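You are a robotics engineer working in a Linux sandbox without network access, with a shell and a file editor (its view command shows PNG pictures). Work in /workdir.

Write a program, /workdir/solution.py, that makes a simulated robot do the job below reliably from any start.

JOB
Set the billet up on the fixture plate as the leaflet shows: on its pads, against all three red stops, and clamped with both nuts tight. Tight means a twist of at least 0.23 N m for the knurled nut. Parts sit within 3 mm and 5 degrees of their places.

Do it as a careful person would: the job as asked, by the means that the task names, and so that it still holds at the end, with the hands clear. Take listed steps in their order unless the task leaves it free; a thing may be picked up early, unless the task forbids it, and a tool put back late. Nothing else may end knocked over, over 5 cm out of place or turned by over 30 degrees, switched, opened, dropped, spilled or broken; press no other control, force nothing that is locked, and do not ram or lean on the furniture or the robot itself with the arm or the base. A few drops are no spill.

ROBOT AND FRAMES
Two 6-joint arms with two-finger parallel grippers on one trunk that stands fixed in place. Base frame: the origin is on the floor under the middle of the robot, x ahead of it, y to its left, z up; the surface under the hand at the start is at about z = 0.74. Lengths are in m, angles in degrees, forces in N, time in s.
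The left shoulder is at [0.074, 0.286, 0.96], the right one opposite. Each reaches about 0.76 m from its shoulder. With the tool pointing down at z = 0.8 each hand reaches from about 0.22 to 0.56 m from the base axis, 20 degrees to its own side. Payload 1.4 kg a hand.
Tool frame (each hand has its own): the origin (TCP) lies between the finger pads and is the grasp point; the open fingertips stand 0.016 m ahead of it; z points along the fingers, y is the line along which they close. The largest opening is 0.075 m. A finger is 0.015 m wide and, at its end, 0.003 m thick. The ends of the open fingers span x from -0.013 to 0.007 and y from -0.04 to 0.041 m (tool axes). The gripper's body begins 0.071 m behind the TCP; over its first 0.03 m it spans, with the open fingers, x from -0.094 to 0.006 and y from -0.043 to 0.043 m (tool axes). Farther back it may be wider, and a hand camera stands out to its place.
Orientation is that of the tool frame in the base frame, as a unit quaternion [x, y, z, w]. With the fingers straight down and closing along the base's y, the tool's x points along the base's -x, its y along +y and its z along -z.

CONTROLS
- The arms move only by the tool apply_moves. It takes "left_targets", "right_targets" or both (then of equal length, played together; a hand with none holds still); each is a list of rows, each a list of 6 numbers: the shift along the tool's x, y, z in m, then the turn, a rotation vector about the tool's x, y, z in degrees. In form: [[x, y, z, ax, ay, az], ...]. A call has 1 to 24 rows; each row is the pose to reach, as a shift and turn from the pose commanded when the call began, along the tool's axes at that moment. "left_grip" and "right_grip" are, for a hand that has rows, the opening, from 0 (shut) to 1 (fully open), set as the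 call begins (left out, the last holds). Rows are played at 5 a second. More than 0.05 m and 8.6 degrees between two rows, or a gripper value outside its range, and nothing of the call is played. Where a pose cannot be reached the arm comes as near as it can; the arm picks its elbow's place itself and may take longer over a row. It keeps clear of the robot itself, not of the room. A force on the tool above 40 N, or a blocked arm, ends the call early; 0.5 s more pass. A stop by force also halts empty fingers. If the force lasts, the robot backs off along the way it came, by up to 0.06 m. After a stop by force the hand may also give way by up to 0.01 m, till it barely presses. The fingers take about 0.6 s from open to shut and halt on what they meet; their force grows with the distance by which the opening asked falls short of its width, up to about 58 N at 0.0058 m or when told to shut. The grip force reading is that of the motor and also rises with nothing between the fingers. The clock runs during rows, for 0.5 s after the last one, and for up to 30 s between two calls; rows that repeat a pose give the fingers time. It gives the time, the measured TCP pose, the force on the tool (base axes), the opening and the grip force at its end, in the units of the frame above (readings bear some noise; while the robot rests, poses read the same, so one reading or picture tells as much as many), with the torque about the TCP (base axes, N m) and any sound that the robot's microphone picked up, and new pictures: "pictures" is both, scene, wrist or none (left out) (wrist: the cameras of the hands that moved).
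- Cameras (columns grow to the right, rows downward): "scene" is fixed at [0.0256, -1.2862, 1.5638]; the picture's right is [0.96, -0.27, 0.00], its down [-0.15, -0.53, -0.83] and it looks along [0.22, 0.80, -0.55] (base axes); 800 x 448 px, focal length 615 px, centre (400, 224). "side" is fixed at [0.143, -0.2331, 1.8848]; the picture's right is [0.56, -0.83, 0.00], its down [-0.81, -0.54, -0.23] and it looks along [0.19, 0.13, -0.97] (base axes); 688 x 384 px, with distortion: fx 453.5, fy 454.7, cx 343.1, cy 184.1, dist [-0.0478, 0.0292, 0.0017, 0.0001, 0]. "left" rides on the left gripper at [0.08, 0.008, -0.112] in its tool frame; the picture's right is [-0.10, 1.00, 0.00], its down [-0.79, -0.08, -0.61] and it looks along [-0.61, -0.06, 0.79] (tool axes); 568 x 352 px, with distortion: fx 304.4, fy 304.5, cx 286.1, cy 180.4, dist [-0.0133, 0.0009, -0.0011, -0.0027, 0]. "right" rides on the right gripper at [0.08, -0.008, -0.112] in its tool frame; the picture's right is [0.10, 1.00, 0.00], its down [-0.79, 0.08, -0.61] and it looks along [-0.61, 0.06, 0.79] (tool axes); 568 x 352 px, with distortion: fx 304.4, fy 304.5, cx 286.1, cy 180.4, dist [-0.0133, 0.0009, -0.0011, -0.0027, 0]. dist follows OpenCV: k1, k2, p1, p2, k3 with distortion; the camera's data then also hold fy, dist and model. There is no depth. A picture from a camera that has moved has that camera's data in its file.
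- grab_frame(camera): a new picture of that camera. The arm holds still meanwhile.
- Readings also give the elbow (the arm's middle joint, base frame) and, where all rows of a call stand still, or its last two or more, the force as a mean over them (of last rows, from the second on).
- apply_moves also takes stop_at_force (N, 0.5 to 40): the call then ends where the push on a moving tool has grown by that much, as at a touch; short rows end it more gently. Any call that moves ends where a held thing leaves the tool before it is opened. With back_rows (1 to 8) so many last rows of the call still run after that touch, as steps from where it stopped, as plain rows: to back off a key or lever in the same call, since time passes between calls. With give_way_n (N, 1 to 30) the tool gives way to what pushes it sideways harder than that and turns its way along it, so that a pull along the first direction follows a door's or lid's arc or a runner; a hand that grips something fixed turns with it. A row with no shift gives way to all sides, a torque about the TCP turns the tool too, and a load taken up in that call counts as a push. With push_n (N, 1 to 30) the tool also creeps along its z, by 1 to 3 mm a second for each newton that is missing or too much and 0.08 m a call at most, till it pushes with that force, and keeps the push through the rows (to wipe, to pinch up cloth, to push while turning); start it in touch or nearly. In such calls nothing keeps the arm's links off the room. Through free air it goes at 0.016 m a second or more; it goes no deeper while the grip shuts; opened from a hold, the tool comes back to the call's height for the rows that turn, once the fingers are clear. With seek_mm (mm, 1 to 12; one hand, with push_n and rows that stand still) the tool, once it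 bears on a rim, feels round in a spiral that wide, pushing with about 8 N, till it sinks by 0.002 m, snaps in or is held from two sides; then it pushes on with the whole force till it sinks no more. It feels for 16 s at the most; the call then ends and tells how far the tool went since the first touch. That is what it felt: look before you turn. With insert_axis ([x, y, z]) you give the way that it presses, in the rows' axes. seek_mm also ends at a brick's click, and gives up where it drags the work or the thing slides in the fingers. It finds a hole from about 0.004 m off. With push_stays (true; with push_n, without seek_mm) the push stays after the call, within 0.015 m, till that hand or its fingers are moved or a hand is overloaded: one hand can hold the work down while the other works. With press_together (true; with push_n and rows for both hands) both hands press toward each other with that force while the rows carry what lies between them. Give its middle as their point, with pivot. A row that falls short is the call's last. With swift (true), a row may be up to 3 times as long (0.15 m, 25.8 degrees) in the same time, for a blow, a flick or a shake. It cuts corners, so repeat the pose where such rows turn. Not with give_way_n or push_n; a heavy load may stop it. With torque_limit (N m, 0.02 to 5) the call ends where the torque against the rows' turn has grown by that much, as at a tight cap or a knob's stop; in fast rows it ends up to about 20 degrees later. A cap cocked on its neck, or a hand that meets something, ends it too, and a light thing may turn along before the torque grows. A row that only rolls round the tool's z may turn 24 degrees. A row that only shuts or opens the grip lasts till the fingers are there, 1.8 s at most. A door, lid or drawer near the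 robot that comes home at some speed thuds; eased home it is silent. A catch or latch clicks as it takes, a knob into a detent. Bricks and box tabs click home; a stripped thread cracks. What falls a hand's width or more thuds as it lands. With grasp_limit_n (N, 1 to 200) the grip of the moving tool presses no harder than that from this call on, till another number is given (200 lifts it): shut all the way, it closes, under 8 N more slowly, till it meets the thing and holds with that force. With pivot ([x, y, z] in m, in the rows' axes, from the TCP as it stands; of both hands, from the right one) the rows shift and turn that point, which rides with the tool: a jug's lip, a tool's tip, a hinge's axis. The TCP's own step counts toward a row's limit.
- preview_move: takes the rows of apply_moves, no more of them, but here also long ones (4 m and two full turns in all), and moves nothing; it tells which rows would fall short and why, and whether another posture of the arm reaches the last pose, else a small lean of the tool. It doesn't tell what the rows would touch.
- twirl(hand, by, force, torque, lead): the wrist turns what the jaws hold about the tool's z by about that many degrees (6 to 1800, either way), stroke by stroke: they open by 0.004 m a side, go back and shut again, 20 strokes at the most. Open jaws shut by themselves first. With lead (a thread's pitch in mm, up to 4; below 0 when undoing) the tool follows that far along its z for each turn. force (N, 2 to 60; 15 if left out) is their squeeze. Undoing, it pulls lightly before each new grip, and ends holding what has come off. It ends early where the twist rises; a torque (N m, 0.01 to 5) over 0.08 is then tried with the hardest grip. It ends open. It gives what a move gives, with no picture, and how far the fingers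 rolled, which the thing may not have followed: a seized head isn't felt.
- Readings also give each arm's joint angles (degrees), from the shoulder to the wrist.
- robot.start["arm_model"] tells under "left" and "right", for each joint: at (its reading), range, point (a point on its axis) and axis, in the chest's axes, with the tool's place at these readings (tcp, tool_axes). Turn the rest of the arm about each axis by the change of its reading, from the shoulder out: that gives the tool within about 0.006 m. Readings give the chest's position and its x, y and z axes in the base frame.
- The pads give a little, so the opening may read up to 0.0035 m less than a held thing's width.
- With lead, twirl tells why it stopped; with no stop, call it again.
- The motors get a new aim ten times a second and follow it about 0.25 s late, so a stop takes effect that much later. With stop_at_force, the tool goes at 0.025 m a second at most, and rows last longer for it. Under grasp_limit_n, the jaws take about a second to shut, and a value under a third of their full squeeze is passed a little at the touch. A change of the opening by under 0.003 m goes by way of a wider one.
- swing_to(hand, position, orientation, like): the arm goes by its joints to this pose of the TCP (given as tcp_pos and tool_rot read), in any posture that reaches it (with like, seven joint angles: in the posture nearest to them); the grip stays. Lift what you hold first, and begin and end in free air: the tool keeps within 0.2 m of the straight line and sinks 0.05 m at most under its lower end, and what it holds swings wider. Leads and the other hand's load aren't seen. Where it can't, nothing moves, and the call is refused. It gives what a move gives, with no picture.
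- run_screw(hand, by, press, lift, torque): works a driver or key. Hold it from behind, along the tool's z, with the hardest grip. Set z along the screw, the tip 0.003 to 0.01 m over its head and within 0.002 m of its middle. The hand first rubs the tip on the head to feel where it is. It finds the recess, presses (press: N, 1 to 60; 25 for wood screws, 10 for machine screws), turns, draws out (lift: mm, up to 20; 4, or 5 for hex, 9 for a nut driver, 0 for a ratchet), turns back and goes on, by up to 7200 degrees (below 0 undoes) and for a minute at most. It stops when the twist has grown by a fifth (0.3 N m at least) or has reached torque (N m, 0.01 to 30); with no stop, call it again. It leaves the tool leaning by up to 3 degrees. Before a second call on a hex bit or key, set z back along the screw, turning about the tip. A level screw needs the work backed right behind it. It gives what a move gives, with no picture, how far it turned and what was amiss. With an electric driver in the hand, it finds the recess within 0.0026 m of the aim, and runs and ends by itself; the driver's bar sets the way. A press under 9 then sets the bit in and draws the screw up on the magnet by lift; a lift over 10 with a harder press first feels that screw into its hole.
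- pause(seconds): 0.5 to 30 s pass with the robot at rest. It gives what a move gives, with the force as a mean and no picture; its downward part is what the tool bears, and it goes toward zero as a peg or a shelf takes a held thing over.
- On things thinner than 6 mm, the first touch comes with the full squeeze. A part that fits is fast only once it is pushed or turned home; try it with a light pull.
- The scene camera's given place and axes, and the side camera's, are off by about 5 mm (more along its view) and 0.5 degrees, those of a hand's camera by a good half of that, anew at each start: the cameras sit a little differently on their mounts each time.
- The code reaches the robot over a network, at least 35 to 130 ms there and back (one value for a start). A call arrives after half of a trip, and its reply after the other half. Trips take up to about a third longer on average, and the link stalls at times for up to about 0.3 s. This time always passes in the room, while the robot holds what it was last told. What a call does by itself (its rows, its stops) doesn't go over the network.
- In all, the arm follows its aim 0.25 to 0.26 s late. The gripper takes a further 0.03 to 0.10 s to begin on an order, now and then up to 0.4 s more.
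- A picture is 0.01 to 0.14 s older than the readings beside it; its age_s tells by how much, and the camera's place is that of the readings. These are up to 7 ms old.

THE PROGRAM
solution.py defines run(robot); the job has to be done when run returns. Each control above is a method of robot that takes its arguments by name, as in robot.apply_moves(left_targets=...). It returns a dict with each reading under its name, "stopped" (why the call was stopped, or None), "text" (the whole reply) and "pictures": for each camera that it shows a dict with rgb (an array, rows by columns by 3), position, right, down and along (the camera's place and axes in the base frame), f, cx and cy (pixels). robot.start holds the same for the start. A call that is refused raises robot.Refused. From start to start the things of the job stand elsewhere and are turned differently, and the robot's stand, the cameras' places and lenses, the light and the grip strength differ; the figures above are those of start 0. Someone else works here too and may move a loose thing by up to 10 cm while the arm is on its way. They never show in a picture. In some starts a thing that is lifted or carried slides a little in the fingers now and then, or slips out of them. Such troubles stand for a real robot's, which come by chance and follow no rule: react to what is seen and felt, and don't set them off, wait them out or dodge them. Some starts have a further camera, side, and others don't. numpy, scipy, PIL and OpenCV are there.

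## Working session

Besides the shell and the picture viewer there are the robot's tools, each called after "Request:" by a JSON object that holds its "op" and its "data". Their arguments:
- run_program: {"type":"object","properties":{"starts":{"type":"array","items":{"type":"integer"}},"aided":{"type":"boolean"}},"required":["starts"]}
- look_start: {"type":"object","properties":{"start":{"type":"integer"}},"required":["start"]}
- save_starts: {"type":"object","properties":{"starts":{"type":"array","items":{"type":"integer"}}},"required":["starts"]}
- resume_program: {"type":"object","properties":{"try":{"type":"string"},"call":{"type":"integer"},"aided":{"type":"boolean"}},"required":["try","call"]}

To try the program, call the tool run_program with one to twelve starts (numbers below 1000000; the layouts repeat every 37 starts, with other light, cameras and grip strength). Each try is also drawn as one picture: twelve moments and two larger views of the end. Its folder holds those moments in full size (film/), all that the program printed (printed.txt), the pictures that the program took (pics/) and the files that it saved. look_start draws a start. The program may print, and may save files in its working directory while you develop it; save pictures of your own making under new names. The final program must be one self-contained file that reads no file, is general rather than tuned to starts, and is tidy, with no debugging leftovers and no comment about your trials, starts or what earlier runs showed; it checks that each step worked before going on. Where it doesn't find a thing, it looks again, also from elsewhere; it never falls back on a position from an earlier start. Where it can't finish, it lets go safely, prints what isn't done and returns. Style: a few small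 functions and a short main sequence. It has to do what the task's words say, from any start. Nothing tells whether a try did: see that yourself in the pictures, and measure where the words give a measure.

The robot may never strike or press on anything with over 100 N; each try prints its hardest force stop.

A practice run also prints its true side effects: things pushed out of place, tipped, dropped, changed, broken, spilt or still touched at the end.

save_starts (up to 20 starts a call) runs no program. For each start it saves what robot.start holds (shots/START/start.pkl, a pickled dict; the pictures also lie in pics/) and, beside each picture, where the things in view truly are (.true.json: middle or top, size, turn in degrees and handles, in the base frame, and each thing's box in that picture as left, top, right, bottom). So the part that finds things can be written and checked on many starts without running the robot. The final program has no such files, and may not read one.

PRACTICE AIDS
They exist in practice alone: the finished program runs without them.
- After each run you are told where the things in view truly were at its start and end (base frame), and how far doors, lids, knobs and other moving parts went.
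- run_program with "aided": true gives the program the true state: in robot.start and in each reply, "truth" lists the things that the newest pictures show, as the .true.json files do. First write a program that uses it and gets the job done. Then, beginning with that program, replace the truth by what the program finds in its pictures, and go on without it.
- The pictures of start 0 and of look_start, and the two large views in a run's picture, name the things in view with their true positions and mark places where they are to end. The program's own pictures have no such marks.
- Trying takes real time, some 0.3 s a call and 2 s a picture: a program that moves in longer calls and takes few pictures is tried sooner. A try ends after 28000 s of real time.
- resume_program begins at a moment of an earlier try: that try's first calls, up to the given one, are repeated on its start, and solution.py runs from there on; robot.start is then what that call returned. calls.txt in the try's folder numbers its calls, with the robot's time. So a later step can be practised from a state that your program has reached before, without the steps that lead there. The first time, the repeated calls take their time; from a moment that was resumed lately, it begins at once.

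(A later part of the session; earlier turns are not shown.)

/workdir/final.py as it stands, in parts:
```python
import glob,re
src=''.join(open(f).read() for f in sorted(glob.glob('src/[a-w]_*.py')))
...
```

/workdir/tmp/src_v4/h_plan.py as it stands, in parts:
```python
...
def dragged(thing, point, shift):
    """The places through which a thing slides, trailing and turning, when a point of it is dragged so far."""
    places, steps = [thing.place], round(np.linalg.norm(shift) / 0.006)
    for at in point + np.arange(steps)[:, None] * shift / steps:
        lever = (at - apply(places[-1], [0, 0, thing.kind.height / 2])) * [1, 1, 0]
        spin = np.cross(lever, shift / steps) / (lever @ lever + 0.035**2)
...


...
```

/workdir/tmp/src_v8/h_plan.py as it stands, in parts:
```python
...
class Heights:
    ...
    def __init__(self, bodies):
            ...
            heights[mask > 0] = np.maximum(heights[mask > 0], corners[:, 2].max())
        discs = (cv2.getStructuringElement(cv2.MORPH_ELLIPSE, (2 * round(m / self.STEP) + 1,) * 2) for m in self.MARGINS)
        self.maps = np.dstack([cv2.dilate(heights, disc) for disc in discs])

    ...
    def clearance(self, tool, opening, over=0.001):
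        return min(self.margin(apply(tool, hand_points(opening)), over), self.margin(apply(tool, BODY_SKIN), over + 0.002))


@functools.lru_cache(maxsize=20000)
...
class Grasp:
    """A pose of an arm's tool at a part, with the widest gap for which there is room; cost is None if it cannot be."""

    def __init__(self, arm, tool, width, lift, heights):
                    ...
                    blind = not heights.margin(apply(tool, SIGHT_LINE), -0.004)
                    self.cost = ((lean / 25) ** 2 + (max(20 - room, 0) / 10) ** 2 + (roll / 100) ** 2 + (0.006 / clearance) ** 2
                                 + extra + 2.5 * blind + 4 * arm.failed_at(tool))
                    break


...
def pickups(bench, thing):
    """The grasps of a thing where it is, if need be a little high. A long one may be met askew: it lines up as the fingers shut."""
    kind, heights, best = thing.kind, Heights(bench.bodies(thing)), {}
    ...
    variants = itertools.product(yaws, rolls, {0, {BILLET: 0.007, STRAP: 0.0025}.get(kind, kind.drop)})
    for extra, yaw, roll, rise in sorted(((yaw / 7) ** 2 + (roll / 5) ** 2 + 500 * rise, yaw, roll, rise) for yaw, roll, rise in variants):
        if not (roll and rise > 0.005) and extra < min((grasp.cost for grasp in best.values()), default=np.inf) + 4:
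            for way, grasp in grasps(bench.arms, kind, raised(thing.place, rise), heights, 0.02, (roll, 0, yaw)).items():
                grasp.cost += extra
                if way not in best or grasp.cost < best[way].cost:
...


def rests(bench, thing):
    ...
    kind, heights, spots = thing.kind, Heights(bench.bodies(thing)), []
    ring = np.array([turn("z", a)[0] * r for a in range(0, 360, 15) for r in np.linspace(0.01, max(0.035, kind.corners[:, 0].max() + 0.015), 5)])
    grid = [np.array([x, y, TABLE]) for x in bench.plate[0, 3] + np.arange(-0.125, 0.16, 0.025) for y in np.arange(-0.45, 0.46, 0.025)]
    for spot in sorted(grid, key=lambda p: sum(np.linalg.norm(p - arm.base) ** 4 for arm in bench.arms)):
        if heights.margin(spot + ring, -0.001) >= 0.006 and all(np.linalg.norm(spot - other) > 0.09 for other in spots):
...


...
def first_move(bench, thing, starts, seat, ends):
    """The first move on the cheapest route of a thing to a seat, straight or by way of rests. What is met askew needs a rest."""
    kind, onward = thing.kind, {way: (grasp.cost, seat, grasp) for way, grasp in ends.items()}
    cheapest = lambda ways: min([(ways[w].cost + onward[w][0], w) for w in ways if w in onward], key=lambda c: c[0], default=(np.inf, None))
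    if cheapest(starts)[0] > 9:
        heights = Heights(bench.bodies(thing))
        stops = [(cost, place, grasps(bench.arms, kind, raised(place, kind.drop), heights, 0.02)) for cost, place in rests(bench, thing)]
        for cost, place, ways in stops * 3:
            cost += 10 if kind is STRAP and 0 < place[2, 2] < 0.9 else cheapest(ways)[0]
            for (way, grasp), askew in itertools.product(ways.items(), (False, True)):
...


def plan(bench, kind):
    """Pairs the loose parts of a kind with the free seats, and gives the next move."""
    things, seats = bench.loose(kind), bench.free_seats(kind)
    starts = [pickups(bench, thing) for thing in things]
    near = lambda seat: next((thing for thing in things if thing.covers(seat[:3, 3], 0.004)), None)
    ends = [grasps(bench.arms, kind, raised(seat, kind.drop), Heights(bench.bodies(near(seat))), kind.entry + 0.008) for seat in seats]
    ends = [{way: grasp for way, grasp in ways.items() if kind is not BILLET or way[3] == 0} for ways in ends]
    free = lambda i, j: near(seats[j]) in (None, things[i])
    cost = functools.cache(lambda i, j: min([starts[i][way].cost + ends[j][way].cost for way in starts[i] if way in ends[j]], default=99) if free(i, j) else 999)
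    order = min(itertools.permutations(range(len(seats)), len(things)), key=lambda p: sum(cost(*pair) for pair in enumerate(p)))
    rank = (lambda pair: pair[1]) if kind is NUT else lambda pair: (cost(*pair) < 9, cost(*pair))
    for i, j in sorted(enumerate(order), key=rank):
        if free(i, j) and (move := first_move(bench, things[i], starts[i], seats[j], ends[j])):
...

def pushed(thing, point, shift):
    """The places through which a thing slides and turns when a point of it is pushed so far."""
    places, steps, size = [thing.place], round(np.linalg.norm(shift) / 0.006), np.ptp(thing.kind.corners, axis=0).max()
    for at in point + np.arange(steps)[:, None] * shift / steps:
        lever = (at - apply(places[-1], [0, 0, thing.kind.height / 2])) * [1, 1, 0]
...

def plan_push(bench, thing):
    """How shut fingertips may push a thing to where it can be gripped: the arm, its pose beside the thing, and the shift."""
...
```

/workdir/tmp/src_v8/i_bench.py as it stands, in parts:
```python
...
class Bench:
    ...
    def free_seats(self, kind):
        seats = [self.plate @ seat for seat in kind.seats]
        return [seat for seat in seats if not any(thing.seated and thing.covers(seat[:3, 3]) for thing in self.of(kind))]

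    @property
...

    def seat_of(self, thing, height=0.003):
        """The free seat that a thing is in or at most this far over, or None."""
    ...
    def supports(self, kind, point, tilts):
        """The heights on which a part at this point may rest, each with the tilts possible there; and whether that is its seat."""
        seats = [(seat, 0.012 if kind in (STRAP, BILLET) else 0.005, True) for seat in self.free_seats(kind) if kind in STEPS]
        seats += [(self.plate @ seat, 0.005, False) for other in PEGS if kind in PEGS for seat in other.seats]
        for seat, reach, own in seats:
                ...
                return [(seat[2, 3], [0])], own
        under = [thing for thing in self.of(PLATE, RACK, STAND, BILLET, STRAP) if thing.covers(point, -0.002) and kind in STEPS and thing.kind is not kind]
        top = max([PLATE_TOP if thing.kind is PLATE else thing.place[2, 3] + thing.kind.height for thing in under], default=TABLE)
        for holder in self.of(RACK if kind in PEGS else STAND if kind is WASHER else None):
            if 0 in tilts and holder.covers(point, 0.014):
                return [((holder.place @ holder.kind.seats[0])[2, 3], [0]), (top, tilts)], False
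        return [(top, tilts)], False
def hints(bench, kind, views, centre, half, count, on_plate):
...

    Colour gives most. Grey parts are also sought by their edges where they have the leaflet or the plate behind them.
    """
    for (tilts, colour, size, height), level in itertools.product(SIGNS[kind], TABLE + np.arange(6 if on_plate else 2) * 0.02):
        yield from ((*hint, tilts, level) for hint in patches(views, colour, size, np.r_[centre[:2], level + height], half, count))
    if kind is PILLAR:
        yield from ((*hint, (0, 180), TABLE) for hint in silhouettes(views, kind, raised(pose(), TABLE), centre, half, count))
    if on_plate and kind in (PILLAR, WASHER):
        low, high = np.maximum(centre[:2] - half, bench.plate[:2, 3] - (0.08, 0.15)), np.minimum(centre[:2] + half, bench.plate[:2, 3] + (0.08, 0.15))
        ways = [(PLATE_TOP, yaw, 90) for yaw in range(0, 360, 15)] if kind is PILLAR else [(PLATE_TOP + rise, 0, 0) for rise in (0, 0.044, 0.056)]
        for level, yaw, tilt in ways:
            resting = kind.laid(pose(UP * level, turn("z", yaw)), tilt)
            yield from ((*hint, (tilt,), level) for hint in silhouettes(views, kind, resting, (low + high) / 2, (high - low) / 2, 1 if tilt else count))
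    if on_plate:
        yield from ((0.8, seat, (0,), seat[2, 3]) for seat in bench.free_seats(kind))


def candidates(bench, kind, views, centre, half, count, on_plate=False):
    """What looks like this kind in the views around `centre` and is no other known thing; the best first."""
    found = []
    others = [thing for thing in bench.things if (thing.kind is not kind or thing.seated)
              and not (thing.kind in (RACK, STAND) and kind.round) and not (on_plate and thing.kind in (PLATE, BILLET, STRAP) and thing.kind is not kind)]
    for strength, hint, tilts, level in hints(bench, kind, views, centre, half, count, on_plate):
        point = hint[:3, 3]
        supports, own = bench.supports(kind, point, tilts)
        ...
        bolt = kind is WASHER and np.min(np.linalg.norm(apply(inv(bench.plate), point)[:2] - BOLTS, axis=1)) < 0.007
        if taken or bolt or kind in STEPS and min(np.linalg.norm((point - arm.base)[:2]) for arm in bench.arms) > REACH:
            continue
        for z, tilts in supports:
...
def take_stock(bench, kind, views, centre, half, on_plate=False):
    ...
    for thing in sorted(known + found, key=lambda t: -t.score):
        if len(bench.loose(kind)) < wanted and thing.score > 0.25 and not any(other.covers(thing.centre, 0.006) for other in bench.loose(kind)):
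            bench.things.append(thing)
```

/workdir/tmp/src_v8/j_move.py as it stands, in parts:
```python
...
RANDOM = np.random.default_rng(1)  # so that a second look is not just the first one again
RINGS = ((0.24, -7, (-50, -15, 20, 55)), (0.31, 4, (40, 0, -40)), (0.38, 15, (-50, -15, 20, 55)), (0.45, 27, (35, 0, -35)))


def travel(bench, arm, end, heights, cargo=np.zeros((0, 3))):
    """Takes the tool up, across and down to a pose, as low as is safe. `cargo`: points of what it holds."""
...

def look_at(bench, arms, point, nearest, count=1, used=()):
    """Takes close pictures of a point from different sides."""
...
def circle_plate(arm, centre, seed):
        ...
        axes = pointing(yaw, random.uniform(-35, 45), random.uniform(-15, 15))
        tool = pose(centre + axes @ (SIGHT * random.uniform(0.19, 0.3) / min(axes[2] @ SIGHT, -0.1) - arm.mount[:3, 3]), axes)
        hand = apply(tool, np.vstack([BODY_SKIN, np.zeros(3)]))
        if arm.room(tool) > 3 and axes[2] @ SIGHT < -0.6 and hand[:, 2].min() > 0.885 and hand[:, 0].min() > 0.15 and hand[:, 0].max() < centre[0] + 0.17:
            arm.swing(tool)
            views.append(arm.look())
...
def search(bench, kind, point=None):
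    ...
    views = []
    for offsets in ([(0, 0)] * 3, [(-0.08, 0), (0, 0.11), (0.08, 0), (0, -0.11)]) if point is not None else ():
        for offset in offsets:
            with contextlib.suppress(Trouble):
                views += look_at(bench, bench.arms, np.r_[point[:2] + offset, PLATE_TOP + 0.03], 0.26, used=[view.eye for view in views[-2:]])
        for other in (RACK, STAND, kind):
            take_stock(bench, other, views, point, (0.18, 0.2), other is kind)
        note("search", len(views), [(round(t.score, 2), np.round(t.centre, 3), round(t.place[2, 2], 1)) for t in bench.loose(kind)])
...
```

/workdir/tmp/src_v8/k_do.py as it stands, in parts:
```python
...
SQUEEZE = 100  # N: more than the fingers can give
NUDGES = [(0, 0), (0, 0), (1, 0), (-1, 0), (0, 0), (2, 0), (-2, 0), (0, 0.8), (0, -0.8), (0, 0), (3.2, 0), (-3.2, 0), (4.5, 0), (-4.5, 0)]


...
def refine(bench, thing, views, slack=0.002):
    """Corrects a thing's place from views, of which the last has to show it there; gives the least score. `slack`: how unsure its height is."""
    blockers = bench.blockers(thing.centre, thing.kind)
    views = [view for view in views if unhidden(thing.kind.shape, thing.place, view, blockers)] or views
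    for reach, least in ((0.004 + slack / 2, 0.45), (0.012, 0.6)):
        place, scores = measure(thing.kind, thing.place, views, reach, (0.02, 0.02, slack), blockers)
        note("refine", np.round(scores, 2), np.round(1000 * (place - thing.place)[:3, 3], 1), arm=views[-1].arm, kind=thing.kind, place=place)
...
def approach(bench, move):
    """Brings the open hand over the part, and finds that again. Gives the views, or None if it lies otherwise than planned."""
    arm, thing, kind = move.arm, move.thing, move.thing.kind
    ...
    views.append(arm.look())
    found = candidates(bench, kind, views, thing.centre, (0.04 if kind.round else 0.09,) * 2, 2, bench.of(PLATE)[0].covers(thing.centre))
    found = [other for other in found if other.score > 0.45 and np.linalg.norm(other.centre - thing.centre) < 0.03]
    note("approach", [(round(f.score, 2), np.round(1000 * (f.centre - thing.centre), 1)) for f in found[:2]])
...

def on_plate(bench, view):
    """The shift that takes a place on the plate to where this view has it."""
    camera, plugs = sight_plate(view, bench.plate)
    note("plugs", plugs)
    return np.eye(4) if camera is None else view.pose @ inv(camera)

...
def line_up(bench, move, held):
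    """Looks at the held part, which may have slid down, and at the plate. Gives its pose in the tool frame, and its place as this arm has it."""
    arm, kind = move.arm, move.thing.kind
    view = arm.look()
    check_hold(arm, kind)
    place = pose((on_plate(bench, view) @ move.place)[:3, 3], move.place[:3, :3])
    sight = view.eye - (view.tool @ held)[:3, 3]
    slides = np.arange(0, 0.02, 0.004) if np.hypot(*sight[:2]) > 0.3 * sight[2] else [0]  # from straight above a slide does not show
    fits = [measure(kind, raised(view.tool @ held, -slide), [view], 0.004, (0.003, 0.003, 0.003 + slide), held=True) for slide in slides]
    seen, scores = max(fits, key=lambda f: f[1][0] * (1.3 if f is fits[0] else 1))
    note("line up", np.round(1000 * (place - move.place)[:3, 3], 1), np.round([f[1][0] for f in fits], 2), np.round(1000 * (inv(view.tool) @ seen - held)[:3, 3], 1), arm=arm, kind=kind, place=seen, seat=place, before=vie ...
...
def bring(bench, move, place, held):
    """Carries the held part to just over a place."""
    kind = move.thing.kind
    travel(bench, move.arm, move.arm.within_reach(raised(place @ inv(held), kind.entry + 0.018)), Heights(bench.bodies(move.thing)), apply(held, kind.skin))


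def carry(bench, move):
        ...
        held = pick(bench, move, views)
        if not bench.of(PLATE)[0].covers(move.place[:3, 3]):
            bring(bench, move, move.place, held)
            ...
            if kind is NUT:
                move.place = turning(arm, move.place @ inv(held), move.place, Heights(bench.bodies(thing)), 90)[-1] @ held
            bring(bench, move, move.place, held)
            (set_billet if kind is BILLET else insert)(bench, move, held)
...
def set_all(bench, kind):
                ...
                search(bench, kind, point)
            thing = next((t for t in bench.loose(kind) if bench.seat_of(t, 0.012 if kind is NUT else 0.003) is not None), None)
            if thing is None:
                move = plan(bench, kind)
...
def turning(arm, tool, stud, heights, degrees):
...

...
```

```bash
cd /workdir && cat > tmp/y.py <<'E'
exec(open('tmp/ed.py').read())
f='h_plan.py'
sub(f,'''        discs = (cv2.getStructuringElement(cv2.MORPH_ELLIPSE, (2 * round(m / self.STEP) + 1,) * 2) for m in self.MARGINS)
''','''        sizes = (2 * round(margin / self.STEP) + 1 for margin in self.MARGINS)
        discs = (cv2.getStructuringElement(cv2.MORPH_ELLIPSE, (size, size)) for size in sizes)
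''')
sub(f,'''        return min(self.margin(apply(tool, hand_points(opening)), over), self.margin(apply(tool, BODY_SKIN), over + 0.002))
''','''        return min(self.margin(apply(tool, hand_points(opening)), over),
                   self.margin(apply(tool, BODY_SKIN), over + 0.002))
''')
sub(f,'''"""A pose of an arm's tool at a part, with the widest gap for which there is room; cost is None if it cannot be."""''','''"""A pose of an arm's tool at a part, with the widest gap that there is room for; cost is None if it cannot be."""''')
sub(f,'''                    self.cost = ((lean / 25) ** 2 + (max(20 - room, 0) / 10) ** 2 + (roll / 100) ** 2 + (0.006 / clearance) ** 2
                                 + extra + 2.5 * blind + 4 * arm.failed_at(tool))
''','''                    self.cost = ((lean / 25) ** 2 + (max(20 - room, 0) / 10) ** 2 + (roll / 100) ** 2
                                 + (0.006 / clearance) ** 2 + extra + 2.5 * blind + 4 * arm.failed_at(tool))
''')
sub(f,'''"""The grasps of a thing where it is, if need be a little high. A long one may be met askew: it lines up as the fingers shut."""''','''"""The grasps of a thing where it is, if need be a little high. A long one met askew lines up in the grip."""''')
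sub(f,'''    for extra, yaw, roll, rise in sorted(((yaw / 7) ** 2 + (roll / 5) ** 2 + 500 * rise, yaw, roll, rise) for yaw, roll, rise in variants):
''','''    variants = sorted(((yaw / 7) ** 2 + (roll / 5) ** 2 + 500 * rise, yaw, roll, rise) for yaw, roll, rise in variants)
    for extra, yaw, roll, rise in variants:
''')
sub(f,'''            for way, grasp in grasps(bench.arms, kind, raised(thing.place, rise), heights, 0.02, (roll, 0, yaw)).items():
''','''            ways = grasps(bench.arms, kind, raised(thing.place, rise), heights, 0.02, (roll, 0, yaw))
            for way, grasp in ways.items():
''')
sub(f,'''    ring = np.array([turn("z", a)[0] * r for a in range(0, 360, 15) for r in np.linspace(0.01, max(0.035, kind.corners[:, 0].max() + 0.015), 5)])
    grid = [np.array([x, y, TABLE]) for x in bench.plate[0, 3] + np.arange(-0.125, 0.16, 0.025) for y in np.arange(-0.45, 0.46, 0.025)]
''','''    radii = np.linspace(0.01, max(0.035, kind.corners[:, 0].max() + 0.015), 5)
    ring = np.array([turn("z", angle)[0] * radius for angle in range(0, 360, 15) for radius in radii])
    grid = [np.array([x, y, TABLE])
            for x in bench.plate[0, 3] + np.arange(-0.125, 0.16, 0.025) for y in np.arange(-0.45, 0.46, 0.025)]
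''')
sub(f,'''    """The first move on the cheapest route of a thing to a seat, straight or by way of rests. What is met askew needs a rest."""
    kind, onward = thing.kind, {way: (grasp.cost, seat, grasp) for way, grasp in ends.items()}
    cheapest = lambda ways: min([(ways[w].cost + onward[w][0], w) for w in ways if w in onward], key=lambda c: c[0], default=(np.inf, None))
''','''    """The first move on a thing's cheapest route to a seat, straight or by rests. What is met askew needs a rest."""
    def cheapest(ways):
        routes = [(ways[way].cost + onward[way][0], way) for way in ways if way in onward]
        return min(routes, key=lambda route: route[0], default=(np.inf, None))

    kind, onward = thing.kind, {way: (grasp.cost, seat, grasp) for way, grasp in ends.items()}
''')
sub(f,'''        stops = [(cost, place, grasps(bench.arms, kind, raised(place, kind.drop), heights, 0.02)) for cost, place in rests(bench, thing)]
''','''        stops = [(cost, place, grasps(bench.arms, kind, raised(place, kind.drop), heights, 0.02))
                 for cost, place in rests(bench, thing)]
''')
sub(f,'''    things, seats = bench.loose(kind), bench.free_seats(kind)
    starts = [pickups(bench, thing) for thing in things]
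    near = lambda seat: next((thing for thing in things if thing.covers(seat[:3, 3], 0.004)), None)
    ends = [grasps(bench.arms, kind, raised(seat, kind.drop), Heights(bench.bodies(near(seat))), kind.entry + 0.008) for seat in seats]
    ends = [{way: grasp for way, grasp in ways.items() if kind is not BILLET or way[3] == 0} for ways in ends]
    free = lambda i, j: near(seats[j]) in (None, things[i])
    cost = functools.cache(lambda i, j: min([starts[i][way].cost + ends[j][way].cost for way in starts[i] if way in ends[j]], default=99) if free(i, j) else 999)
    order = min(itertools.permutations(range(len(seats)), len(things)), key=lambda p: sum(cost(*pair) for pair in enumerate(p)))
    rank = (lambda pair: pair[1]) if kind is NUT else lambda pair: (cost(*pair) < 9, cost(*pair))
''','''    def free(i, j):
        return near[j] in (None, things[i])

    @functools.cache
    def cost(i, j):
        direct = [starts[i][way].cost + ends[j][way].cost for way in starts[i] if way in ends[j]]
        return min(direct, default=99) if free(i, j) else 999

    things, seats = bench.loose(kind), bench.free_seats(kind)
    near = [next((thing for thing in things if thing.covers(seat[:3, 3], 0.004)), None) for seat in seats]
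    starts = [pickups(bench, thing) for thing in things]
    ends = [grasps(bench.arms, kind, raised(seat, kind.drop), Heights(bench.bodies(thing)), kind.entry + 0.008)
            for seat, thing in zip(seats, near)]
    ends = [{way: grasp for way, grasp in ways.items() if kind is not BILLET or way[3] == 0} for ways in ends]
    orders = itertools.permutations(range(len(seats)), len(things))
    order = min(orders, key=lambda order: sum(cost(*pair) for pair in enumerate(order)))
    rank = (lambda pair: pair[1]) if kind is NUT else lambda pair: (cost(*pair) < 9, cost(*pair))
''')
sub(f,'''    places, steps, size = [thing.place], round(np.linalg.norm(shift) / 0.006), np.ptp(thing.kind.corners, axis=0).max()
''','''    places, steps = [thing.place], round(np.linalg.norm(shift) / 0.006)
    size = np.ptp(thing.kind.corners, axis=0).max()
''')
s=open('src/'+f).read(); i=s.index('def plan_push')
open('src/'+f,'w').write(s[:i]+'''def pushing_pose(arms, tips, shift, around, others):
    """The best pose from which shut fingertips at this point are free to make this shift, or None."""
    turns = itertools.starmap(pointing, itertools.product(range(0, 360, 30), TILTS[::2]))
    tools = [pose(tips - axes @ TIP_CORNERS.mean(axis=0), axes) for axes in turns]
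    starts = [Grasp(arm, raised(tool, 0.002), -GAP / 2, 0.01, around) for arm in arms for tool in tools]
    for start in sorted((start for start in starts if start.cost is not None), key=lambda start: start.cost):
        way = (Grasp(start.arm, pose(k * shift) @ start.tool, -GAP / 2, 0.01, others) for k in (1, 0.75, 0.5, 0.25))
        if all(grasp.cost is not None for grasp in way):
            return start
    return None


def plan_push(bench, thing):
    """How a thing may be pushed to where it can be gripped: the arm, its pose beside the thing, and the shift."""
    kind, skin, choices = thing.kind, apply(thing.place, thing.kind.skin), []
    around, others = Heights(bench.bodies()), Heights(bench.bodies(thing))
    for angle, aside, length in itertools.product(range(0, 360, 30), (0, -0.35, 0.35), (0.02, 0.045)):
        ahead, across = turn("z", angle)[:, :2].T
        lane = skin[np.argsort(np.abs((skin - thing.centre) @ across - aside * np.ptp(skin @ across)))[:len(skin) // 8]]
        point = np.r_[lane[np.argmin(lane @ ahead), :2], skin[:, 2].min() + 0.003]
        places, shift = pushed(thing, point, length * ahead), (length + RUN_UP) * ahead
        toward_edge = places[-1][0, 3] < min(point[0], bench.plate[0, 3] - 0.05)
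        if toward_edge or not all(others.margin(apply(place, kind.skin), -0.003) for place in places[2:]):
            continue
        if start := pushing_pose(bench.arms, point - RUN_UP * ahead, shift, around, others):
            ways = grasps(bench.arms, kind, raised(places[-1], kind.drop), others, 0.02)
            ease = np.mean((sorted(grasp.cost for grasp in ways.values()) + [20] * 3)[:3])
            far = min(np.linalg.norm(places[-1][:3, 3] - arm.base) for arm in bench.arms)
            choices.append((ease + 60 * far + 0.5 * start.cost, start.arm, start.tool, shift))
    if not choices:
        raise Trouble(f"no way was found to move the {kind.name}")
    note("push plan", *[(round(c[0], 1), c[1].side, np.round(c[3], 3)) for c in sorted(choices, key=lambda c: c[0])[:3]])
    return min(choices, key=lambda choice: choice[0])[1:]
''')
f='i_bench.py'
sub(f,'''        return [seat for seat in seats if not any(thing.seated and thing.covers(seat[:3, 3]) for thing in self.of(kind))]
''','''        seated = [thing for thing in self.of(kind) if thing.seated]
        return [seat for seat in seats if not any(thing.covers(seat[:3, 3]) for thing in seated)]
''')
sub(f,'''        """The heights on which a part at this point may rest, each with the tilts possible there; and whether that is its seat."""
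        seats = [(seat, 0.012 if kind in (STRAP, BILLET) else 0.005, True) for seat in self.free_seats(kind) if kind in STEPS]
''','''        """The heights on which a part at this point may rest, with the tilts possible there; and if it is its seat."""
        reach = 0.012 if kind in (STRAP, BILLET) else 0.005
        seats = [(seat, reach, True) for seat in self.free_seats(kind) if kind in STEPS]
''')
sub(f,'''        under = [thing for thing in self.of(PLATE, RACK, STAND, BILLET, STRAP) if thing.covers(point, -0.002) and kind in STEPS and thing.kind is not kind]
        top = max([PLATE_TOP if thing.kind is PLATE else thing.place[2, 3] + thing.kind.height for thing in under], default=TABLE)
''','''        under = [thing for thing in self.of(PLATE, RACK, STAND, BILLET, STRAP)
                 if thing.covers(point, -0.002) and kind in STEPS and thing.kind is not kind]
        tops = [PLATE_TOP if thing.kind is PLATE else thing.place[2, 3] + thing.kind.height for thing in under]
        top = max(tops, default=TABLE)
''')
sub(f,'''    Colour gives most. Grey parts are also sought by their edges where they have the leaflet or the plate behind them.
    """
    for (tilts, colour, size, height), level in itertools.product(SIGNS[kind], TABLE + np.arange(6 if on_plate else 2) * 0.02):
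        yield from ((*hint, tilts, level) for hint in patches(views, colour, size, np.r_[centre[:2], level + height], half, count))
    if kind is PILLAR:
        yield from ((*hint, (0, 180), TABLE) for hint in silhouettes(views, kind, raised(pose(), TABLE), centre, half, count))
    if on_plate and kind in (PILLAR, WASHER):
        low, high = np.maximum(centre[:2] - half, bench.plate[:2, 3] - (0.08, 0.15)), np.minimum(centre[:2] + half, bench.plate[:2, 3] + (0.08, 0.15))
        ways = [(PLATE_TOP, yaw, 90) for yaw in range(0, 360, 15)] if kind is PILLAR else [(PLATE_TOP + rise, 0, 0) for rise in (0, 0.044, 0.056)]
        for level, yaw, tilt in ways:
            resting = kind.laid(pose(UP * level, turn("z", yaw)), tilt)
            yield from ((*hint, (tilt,), level) for hint in silhouettes(views, kind, resting, (low + high) / 2, (high - low) / 2, 1 if tilt else count))
''','''    Colour gives most. Grey parts are also sought by their edges where they have the leaflet or the plate behind them.
    """
    levels = TABLE + np.arange(6 if on_plate else 2) * 0.02
    for (tilts, colour, size, height), level in itertools.product(SIGNS[kind], levels):
        for hint in patches(views, colour, size, np.r_[centre[:2], level + height], half, count):
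            yield *hint, tilts, level
    if kind is PILLAR:
        for hint in silhouettes(views, kind, raised(pose(), TABLE), centre, half, count):
            yield *hint, (0, 180), TABLE
    if on_plate and kind in (PILLAR, WASHER):
        low = np.maximum(centre[:2] - half, bench.plate[:2, 3] - (0.08, 0.15))
        high = np.minimum(centre[:2] + half, bench.plate[:2, 3] + (0.08, 0.15))
        lying = [(PLATE_TOP, yaw, 90) for yaw in range(0, 360, 15)]
        flat = [(PLATE_TOP + rise, 0, 0) for rise in (0, 0.044, 0.056)]
        for level, yaw, tilt in lying if kind is PILLAR else flat:
            resting = kind.laid(pose(UP * level, turn("z", yaw)), tilt)
            for hint in silhouettes(views, kind, resting, (low + high) / 2, (high - low) / 2, 1 if tilt else count):
                yield *hint, (tilt,), level
''')
sub(f,'''        yield from ((0.8, seat, (0,), seat[2, 3]) for seat in bench.free_seats(kind))
''','''        for seat in bench.free_seats(kind):
            yield 0.8, seat, (0,), seat[2, 3]
''')
sub(f,'''              and not (thing.kind in (RACK, STAND) and kind.round) and not (on_plate and thing.kind in (PLATE, BILLET, STRAP) and thing.kind is not kind)]
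''','''              and not (thing.kind in (RACK, STAND) and kind.round)
              and not (on_plate and thing.kind in (PLATE, BILLET, STRAP) and thing.kind is not kind)]
''')
sub(f,'''        if taken or bolt or kind in STEPS and min(np.linalg.norm((point - arm.base)[:2]) for arm in bench.arms) > REACH:
''','''        far = kind in STEPS and min(np.linalg.norm((point - arm.base)[:2]) for arm in bench.arms) > REACH
        if taken or bolt or far:
''')
sub(f,'''        if len(bench.loose(kind)) < wanted and thing.score > 0.25 and not any(other.covers(thing.centre, 0.006) for other in bench.loose(kind)):
''','''        kept = bench.loose(kind)
        if len(kept) < wanted and thing.score > 0.25 and not any(other.covers(thing.centre, 0.006) for other in kept):
''')
f='j_move.py'
sub(f,'''RINGS = ((0.24, -7, (-50, -15, 20, 55)), (0.31, 4, (40, 0, -40)), (0.38, 15, (-50, -15, 20, 55)), (0.45, 27, (35, 0, -35)))
''','''RINGS = ((0.24, -7, (-50, -15, 20, 55)), (0.31, 4, (40, 0, -40)),  # radius, pitch and angles of the views over the table
         (0.38, 15, (-50, -15, 20, 55)), (0.45, 27, (35, 0, -35)))
''')
s=open('src/'+f).read(); i=s.index('def travel'); j=s.index('def look_at')
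open('src/'+f,'w').write(s[:i]+'''def route(arm, end, heights, cargo):
    """The poses of the lowest safe way across, from over the tool to over the end pose."""
    points, start = np.concatenate([hand_points(arm.reading("opening")), BODY_SKIN, cargo]), arm.target
    between = -np.sign(arm.base[1]) * heading(start[:3, 3] + end[:3, 3] - 2 * arm.base)
    best = -1, None
    for height, pulled_in in itertools.product((0.8, 0.83, 0.86, 0.89, 0.93, 0.97), (False, True)):
        stops = [arm.within_reach(raised(tool, max(z - tool[2, 3], 0)))
                 for tool, z in ((start, max(height, min(end[2, 3], 0.93))), (end, height))]
        if pulled_in:
            stops.insert(1, arm.polar(between, 0.36, height, 0))
        path = stops[:1] + [tool for a, b in zip(stops, stops[1:]) for tool in arm.arc(a, b)]
        margin = min(heights.margin(apply(tool, points), 0.018) for tool in path)
        best = max(best, (margin, path), key=lambda b: b[0])
        if margin == Heights.MARGINS[-1]:
            break
    return best[1]


def travel(bench, arm, end, heights, cargo=np.zeros((0, 3))):
    """Takes the tool up, across and down to a pose, with the other arm parked. `cargo`: points of what it holds."""
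    for other in bench.arms:
        if other is not arm and not other.parked and end is not arm.home:
            travel(bench, other, other.home, heights)
    start, path = arm.target, route(arm, end, heights, cargo)
    arm.parked, arm.bias = False, np.zeros(6)
    if not ((path[0][2, 3] < start[2, 3] + 0.002 or arm.line(path[0], 0.02))
            and arm.regain_aim() and arm.glide(path[1:])
            and (path[-1][2, 3] < end[2, 3] + 0.002 or arm.line(end, 0.02))):
        raise Trouble(f"the {arm.side} arm was stopped on its way: {arm.reply['stopped'] or 'out of reach'}")
    arm.parked = end is arm.home


def viewpoint(arms, point, heights, used, nearest):
    """The best arm and pose for seeing the point near and unhidden, from another side than the eyes in `used`."""
    sights, choices = [(point - eye) / np.linalg.norm(point - eye) for eye in used], []
    for yaw, pitch in itertools.product(range(0, 360, 15), range(-30, 50, 10)):
        axes = pointing(yaw, pitch)
        apart = min([np.linalg.norm(axes @ SIGHT - sight) for sight in sights], default=1)
        for arm, distance in itertools.product(arms, nearest + np.array([0, 0.04, 0.09, 0.15, 0.23])):
            cost = (distance / 0.06 + 4 * (1 + axes[2] @ SIGHT) + 5 * max(0.7 - apart, 0)
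                    + abs(wrap(yaw - heading(point - arm.base))) / 90 + RANDOM.uniform(0, 0.5))
            choices.append((cost, arm, pose(point - axes @ (distance * SIGHT + arm.mount[:3, 3]), axes)))
    for _, arm, tool in sorted(choices, key=lambda c: c[0]):
        if arm.room(tool) > 3 and all(heights.clearance(tool, gap, 0.03) > 0.012 for gap in (FULL_OPENING, 0.04, 0)):
            if heights.margin(np.linspace(point, (tool @ arm.mount)[:3, 3], 40)[6:], -0.004):
                return arm, tool
    raise Trouble("there is no place to look from")


'''+s[j:])
sub(f,'''        tool = pose(centre + axes @ (SIGHT * random.uniform(0.19, 0.3) / min(axes[2] @ SIGHT, -0.1) - arm.mount[:3, 3]), axes)
        hand = apply(tool, np.vstack([BODY_SKIN, np.zeros(3)]))
        if arm.room(tool) > 3 and axes[2] @ SIGHT < -0.6 and hand[:, 2].min() > 0.885 and hand[:, 0].min() > 0.15 and hand[:, 0].max() < centre[0] + 0.17:
''','''        distance = random.uniform(0.19, 0.3) / max(-axes[2] @ SIGHT, 0.1)
        tool = pose(centre - axes @ (distance * SIGHT + arm.mount[:3, 3]), axes)
        x, _, z = apply(tool, np.vstack([BODY_SKIN, np.zeros(3)])).T
        clear = z.min() > 0.885 and x.min() > 0.15 and x.max() < centre[0] + 0.17
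        if clear and arm.room(tool) > 3 and axes[2] @ SIGHT < -0.6:
''')
sub(f,'''    for offsets in ([(0, 0)] * 3, [(-0.08, 0), (0, 0.11), (0.08, 0), (0, -0.11)]) if point is not None else ():
        for offset in offsets:
            with contextlib.suppress(Trouble):
                views += look_at(bench, bench.arms, np.r_[point[:2] + offset, PLATE_TOP + 0.03], 0.26, used=[view.eye for view in views[-2:]])
''','''    for offsets in ([(0, 0)] * 3, [(-0.08, 0), (0, 0.11), (0.08, 0), (0, -0.11)]) if point is not None else ():
        for offset in offsets:
            spot, used = np.r_[point[:2] + offset, PLATE_TOP + 0.03], [view.eye for view in views[-2:]]
            with contextlib.suppress(Trouble):
                views += look_at(bench, bench.arms, spot, 0.26, used=used)
''')
f='k_do.py'
sub(f,'''NUDGES = [(0, 0), (0, 0), (1, 0), (-1, 0), (0, 0), (2, 0), (-2, 0), (0, 0.8), (0, -0.8), (0, 0), (3.2, 0), (-3.2, 0), (4.5, 0), (-4.5, 0)]
''','''NUDGES = [(0, 0), (0, 0), (1, 0), (-1, 0), (0, 0), (2, 0), (-2, 0), (0, 0.8), (0, -0.8),  # ahead and aside, in 1.5 mm
          (0, 0), (3.2, 0), (-3.2, 0), (4.5, 0), (-4.5, 0)]
''')
sub(f,'''    """Corrects a thing's place from views, of which the last has to show it there; gives the least score. `slack`: how unsure its height is."""
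''','''    """Corrects a thing's place from views, of which the last has to show it there; gives the least score.

    `slack` tells how unsure its height is.
    """
''')
sub(f,'''"""Brings the open hand over the part, and finds that again. Gives the views, or None if it lies otherwise than planned."""''','''"""Brings the open hand over the part and finds that again. Gives the views, or None if a new plan is needed."""''')
sub(f,'''    found = candidates(bench, kind, views, thing.centre, (0.04 if kind.round else 0.09,) * 2, 2, bench.of(PLATE)[0].covers(thing.centre))
''','''    half = 0.04 if kind.round else 0.09
    found = candidates(bench, kind, views, thing.centre, (half, half), 2, bench.over_plate(thing.centre))
''')
sub(f,"if not bench.of(PLATE)[0].covers(move.place[:3, 3]):","if not bench.over_plate(move.place[:3, 3]):")
sub('i_bench.py','''    def seat_of(self''','''    def over_plate(self, point):
        return self.of(PLATE)[0].covers(point)

    def seat_of(self''')
sub(f,'''"""Looks at the held part, which may have slid down, and at the plate. Gives its pose in the tool frame, and its place as this arm has it."""''','''"""Looks at the held part, which may have slid, and at the plate. Gives its pose in the tool frame and its goal."""''')
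sub(f,'''    slides = np.arange(0, 0.02, 0.004) if np.hypot(*sight[:2]) > 0.3 * sight[2] else [0]  # from straight above a slide does not show
    fits = [measure(kind, raised(view.tool @ held, -slide), [view], 0.004, (0.003, 0.003, 0.003 + slide), held=True) for slide in slides]
''','''    slanting = np.hypot(*sight[:2]) > 0.3 * sight[2]  # from straight above a slide does not show
    fits = [measure(kind, raised(view.tool @ held, -slide), [view], 0.004, (0.003, 0.003, 0.003 + slide), held=True)
            for slide in (np.arange(0, 0.02, 0.004) if slanting else [0])]
''')
sub(f,'''    kind = move.thing.kind
    travel(bench, move.arm, move.arm.within_reach(raised(place @ inv(held), kind.entry + 0.018)), Heights(bench.bodies(move.thing)), apply(held, kind.skin))
''','''    arm, kind = move.arm, move.thing.kind
    over = arm.within_reach(raised(place @ inv(held), kind.entry + 0.018))
    travel(bench, arm, over, Heights(bench.bodies(move.thing)), apply(held, kind.skin))
''')
sub(f,'''                move.place = turning(arm, move.place @ inv(held), move.place, Heights(bench.bodies(thing)), 90)[-1] @ held
''','''                heights = Heights(bench.bodies(thing))
                move.place = turning(arm, move.place @ inv(held), move.place, heights, 90)[-1] @ held
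''')
sub(f,'''            thing = next((t for t in bench.loose(kind) if bench.seat_of(t, 0.012 if kind is NUT else 0.003) is not None), None)
''','''            height = 0.012 if kind is NUT else 0.003
            thing = next((t for t in bench.loose(kind) if bench.seat_of(t, height) is not None), None)
''')
sub(f,'''    poses = (moved(tool, stud[:3, 3], np.r_[np.zeros(5), angle]) for angle in np.linspace(0, degrees, abs(degrees) // 5 + 1)[1:])
''','''    angles = np.linspace(0, degrees, abs(degrees) // 5 + 1)[1:]
    poses = (moved(tool, stud[:3, 3], np.r_[np.zeros(5), angle]) for angle in angles)
''')
E
python - < tmp/y.py; python final.py; awk 'length($0)>120 {print FNR": "length($0)": "$0}' solution.py
```

```text
1675 lines
1218: 121: RINGS = ((0.24, -7, (-50, -15, 20, 55)), (0.31, 4, (40, 0, -40)),  # radius, pitch and angles of the views over the table
```

```bash
cd /workdir && cat > tmp/y.py <<'E'
exec(open('tmp/ed.py').read())
sub('j_move.py',"# radius, pitch and angles of the views over the table","# radius, pitch and angles of the table's views")
E
python - < tmp/y.py; python final.py
cat > tmp/unused.py <<'E'
import ast,collections,re
s=open('solution.py').read(); T=ast.parse(s)
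uses=collections.Counter([n.id for n in ast.walk(T) if isinstance(n,ast.Name) and isinstance(n.ctx,ast.Load)]+[n.attr for n in ast.walk(T) if isinstance(n,ast.Attribute) and isinstance(n.ctx,ast.Load)])
for n in ast.walk(T):
    if isinstance(n,(ast.FunctionDef,ast.ClassDef)) and not uses[n.name] and not n.name.startswith('__'): print('def',n.name)
    if isinstance(n,ast.Attribute) and isinstance(n.ctx,ast.Store) and not uses[n.attr]: print('attr',n.attr)
    if isinstance(n,ast.Name) and isinstance(n.ctx,ast.Store) and not uses[n.id] and n.id!='_': print('name',n.id)
    if isinstance(n,ast.FunctionDef):
        loads={m.id for m in ast.walk(n) if isinstance(m,ast.Name) and isinstance(m.ctx,ast.Load)}
        for v in {m.id for m in ast.walk(n) if isinstance(m,ast.Name) and isinstance(m.ctx,ast.Store)}|{a.arg for a in n.args.args}:
            if v not in loads and v not in('_','self'): print('local',n.name,v)
import builtins
defined={n.id for n in ast.walk(T) if isinstance(n,ast.Name) and isinstance(n.ctx,ast.Store)}|{n.name for n in ast.walk(T) if isinstance(n,(ast.FunctionDef,ast.ClassDef))}|{n.arg for n in ast.walk(T) if isinstance(n,ast.arg)}|{(a.asname or a.name) for n in ast.walk(T) if isinstance(n,(ast.Import,ast.ImportFrom)) for a in n.names}|{n.name for n in ast.walk(T) if isinstance(n,ast.ExceptHandler)}|set(dir(builtins))
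print('undefined',{n.id for n in ast.walk(T) if isinstance(n,ast.Name)}-defined)
print(sorted([(n.end_lineno-n.lineno+1,n.name) for n in ast.walk(T) if isinstance(n,ast.FunctionDef)])[-8:])
print(re.findall(r'.*(?:open\(|print\(|pickle|truth).*',s))
E
python - < tmp/unused.py
cat > tmp/same.py <<'E'
import pickle,cv2,numpy as np,time,glob
def space(f):
    G={}; exec(open(f).read(),G); exec(open('src/x_dev.py').read(),G); G['note']=lambda *a,**k:None; return G
def load(f): return pickle.load(open(f,'rb'))
def outputs(G,run):
    out=[]
    ns=sorted(int(f.split('state')[-1][:-4]) for f in glob.glob(f'runs/{run}/state*.pkl'))
    B=G['restore'](None,load(f'runs/{run}/state{ns[0]}.pkl')); V=[]
    for l in load(f'runs/{run}/log.pkl'):
        if 'view' in l and l['call']<=ns[0]:
            d=l['view']; rgb=cv2.imdecode(d['png'],1); K=d['lens']; p=d['pose']
            v=G['View'](dict(rgb=rgb,f=K[0,0],fy=K[1,1],cx=K[0,2],cy=K[1,2],right=p[:3,0],down=p[:3,1],along=p[:3,2],position=p[:3,3]))
            v.q,v.opening,v.arm=d['q'],d['opening'],B.arms[d['side']=='left']; V.append(v.arm.locate(v))
    out.append(G['sight_plate'](V[-1],B.plate)[0]); out.append(G['find_fingertips'](V[:14],B.arms[0].mount))
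    B.things=B.of(G['TRUNK'],G['PLATE'],G['LEAFLET'])
    for k in G['SIGNS']: G['take_stock'](B,k,V,*G['TABLE_AREA'])
    out+=[t.place for t in B.things]+[t.score for t in B.things]
    for k in (G['PILLAR'],G['WASHER']): out+=[t.place for t in G['candidates'](B,k,V,B.plate[:3,3],(.1,.1),2,True)]
    for k in G['STEPS']:
        m=G['plan'](B,k); out+=[m.pick,m.put,m.place]
    out+=list(G['plan_push'](B,B.loose(G['STRAP'])[0])[1:])
    for A in B.arms:
        A.reply={A.side+'_opening':.05,'stopped':None}; A.astray=False
        def play(path,opening=None,A=A,**o): out.append(np.array(path)); A.aim=G['forward'](A.base,path[-1]); return True
        A.play=play; A.look=lambda:None
    for t in B.things[3:9]:
        arm,tool=G['viewpoint'](B.arms,t.centre,G['Heights'](B.bodies()),[],.2); G['travel'](B,arm,tool,G['Heights'](B.bodies()))
    G['circle_plate'](B.arms[0],B.plate[:3,3],2)
    return out
for run in ('048_start3020','048_start3057'):
    a,b=(outputs(space(f),run) for f in ('tmp/sol_base.py','solution.py'))
    print(run,len(a),len(b),max(np.abs(np.asarray(x)-y).max() for x,y in zip(a,b) if x is not None))
E
time python - < tmp/same.py
```

```text
1675 lines
local on_plate plugs
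def run
undefined set()
[(22, 'calibrate'), (23, 'plan'), (23, 'rests'), (24, 'hints'), (26, 'find_plugs'), (27, 'tighten'), (28, 'carry'), (36, 'set_all')]
['        print("The billet is set up and clamped.")', '        print(f"Not done: {trouble}. Still to be set: {\', \'.join(missing) or \'nothing\'}.")']
Still running in the background as job /tmp/bash_jobs.1000/f27f33c9ceec (pid 13125).
```

```bash
cat /tmp/bash_jobs.1000/f27f33c9ceec/stdout /tmp/bash_jobs.1000/f27f33c9ceec/stderr | tail -8
```

```text
[(22, 'calibrate'), (23, 'plan'), (23, 'rests'), (24, 'hints'), (26, 'find_plugs'), (27, 'tighten'), (28, 'carry'), (36, 'set_all')]
['        print("The billet is set up and clamped.")', '        print(f"Not done: {trouble}. Still to be set: {\', \'.join(missing) or \'nothing\'}.")']
048_start3020 120 120 2.2737367544323206e-13
048_start3057 119 119 1.5631940186722204e-13

real	11m18.647s
user	11m19.892s
sys	0m3.187s
```

```bash
cd /workdir && cat > tmp/y.py <<'E'
exec(open('tmp/ed.py').read())
sub('k_do.py','''    camera, plugs = sight_plate(view, bench.plate)
    note("plugs", plugs)
''','''    camera, _ = sight_plate(view, bench.plate)
''')
sub('k_do.py','on_plate(bench,','plate_shift(bench,',0)
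E
python - < tmp/y.py; python final.py; python - < tmp/unused.py | head -3; awk 'length($0)>120 {print FNR": "length($0)": "$0}' solution.py; grep -n "plate_shift" solution.py; rm -rf tmp/src_v9; cp -r src tmp/src_v9; cp solution.py tmp/sol_049.py
```

```text
1675 lines
def run
undefined set()
[(22, 'calibrate'), (23, 'plan'), (23, 'rests'), (24, 'hints'), (26, 'find_plugs'), (27, 'tighten'), (28, 'carry'), (36, 'set_all')]
1430:def plate_shift(bench, view):
1446:    place = pose((plate_shift(bench, view) @ move.place)[:3, 3], move.place[:3, :3])
1554:        view.pose = inv(plate_shift(bench, view)) @ view.pose
1636:    shift = pose(apply(plate_shift(bench, arm.look()), stud[:3, 3]) - stud[:3, 3])
```

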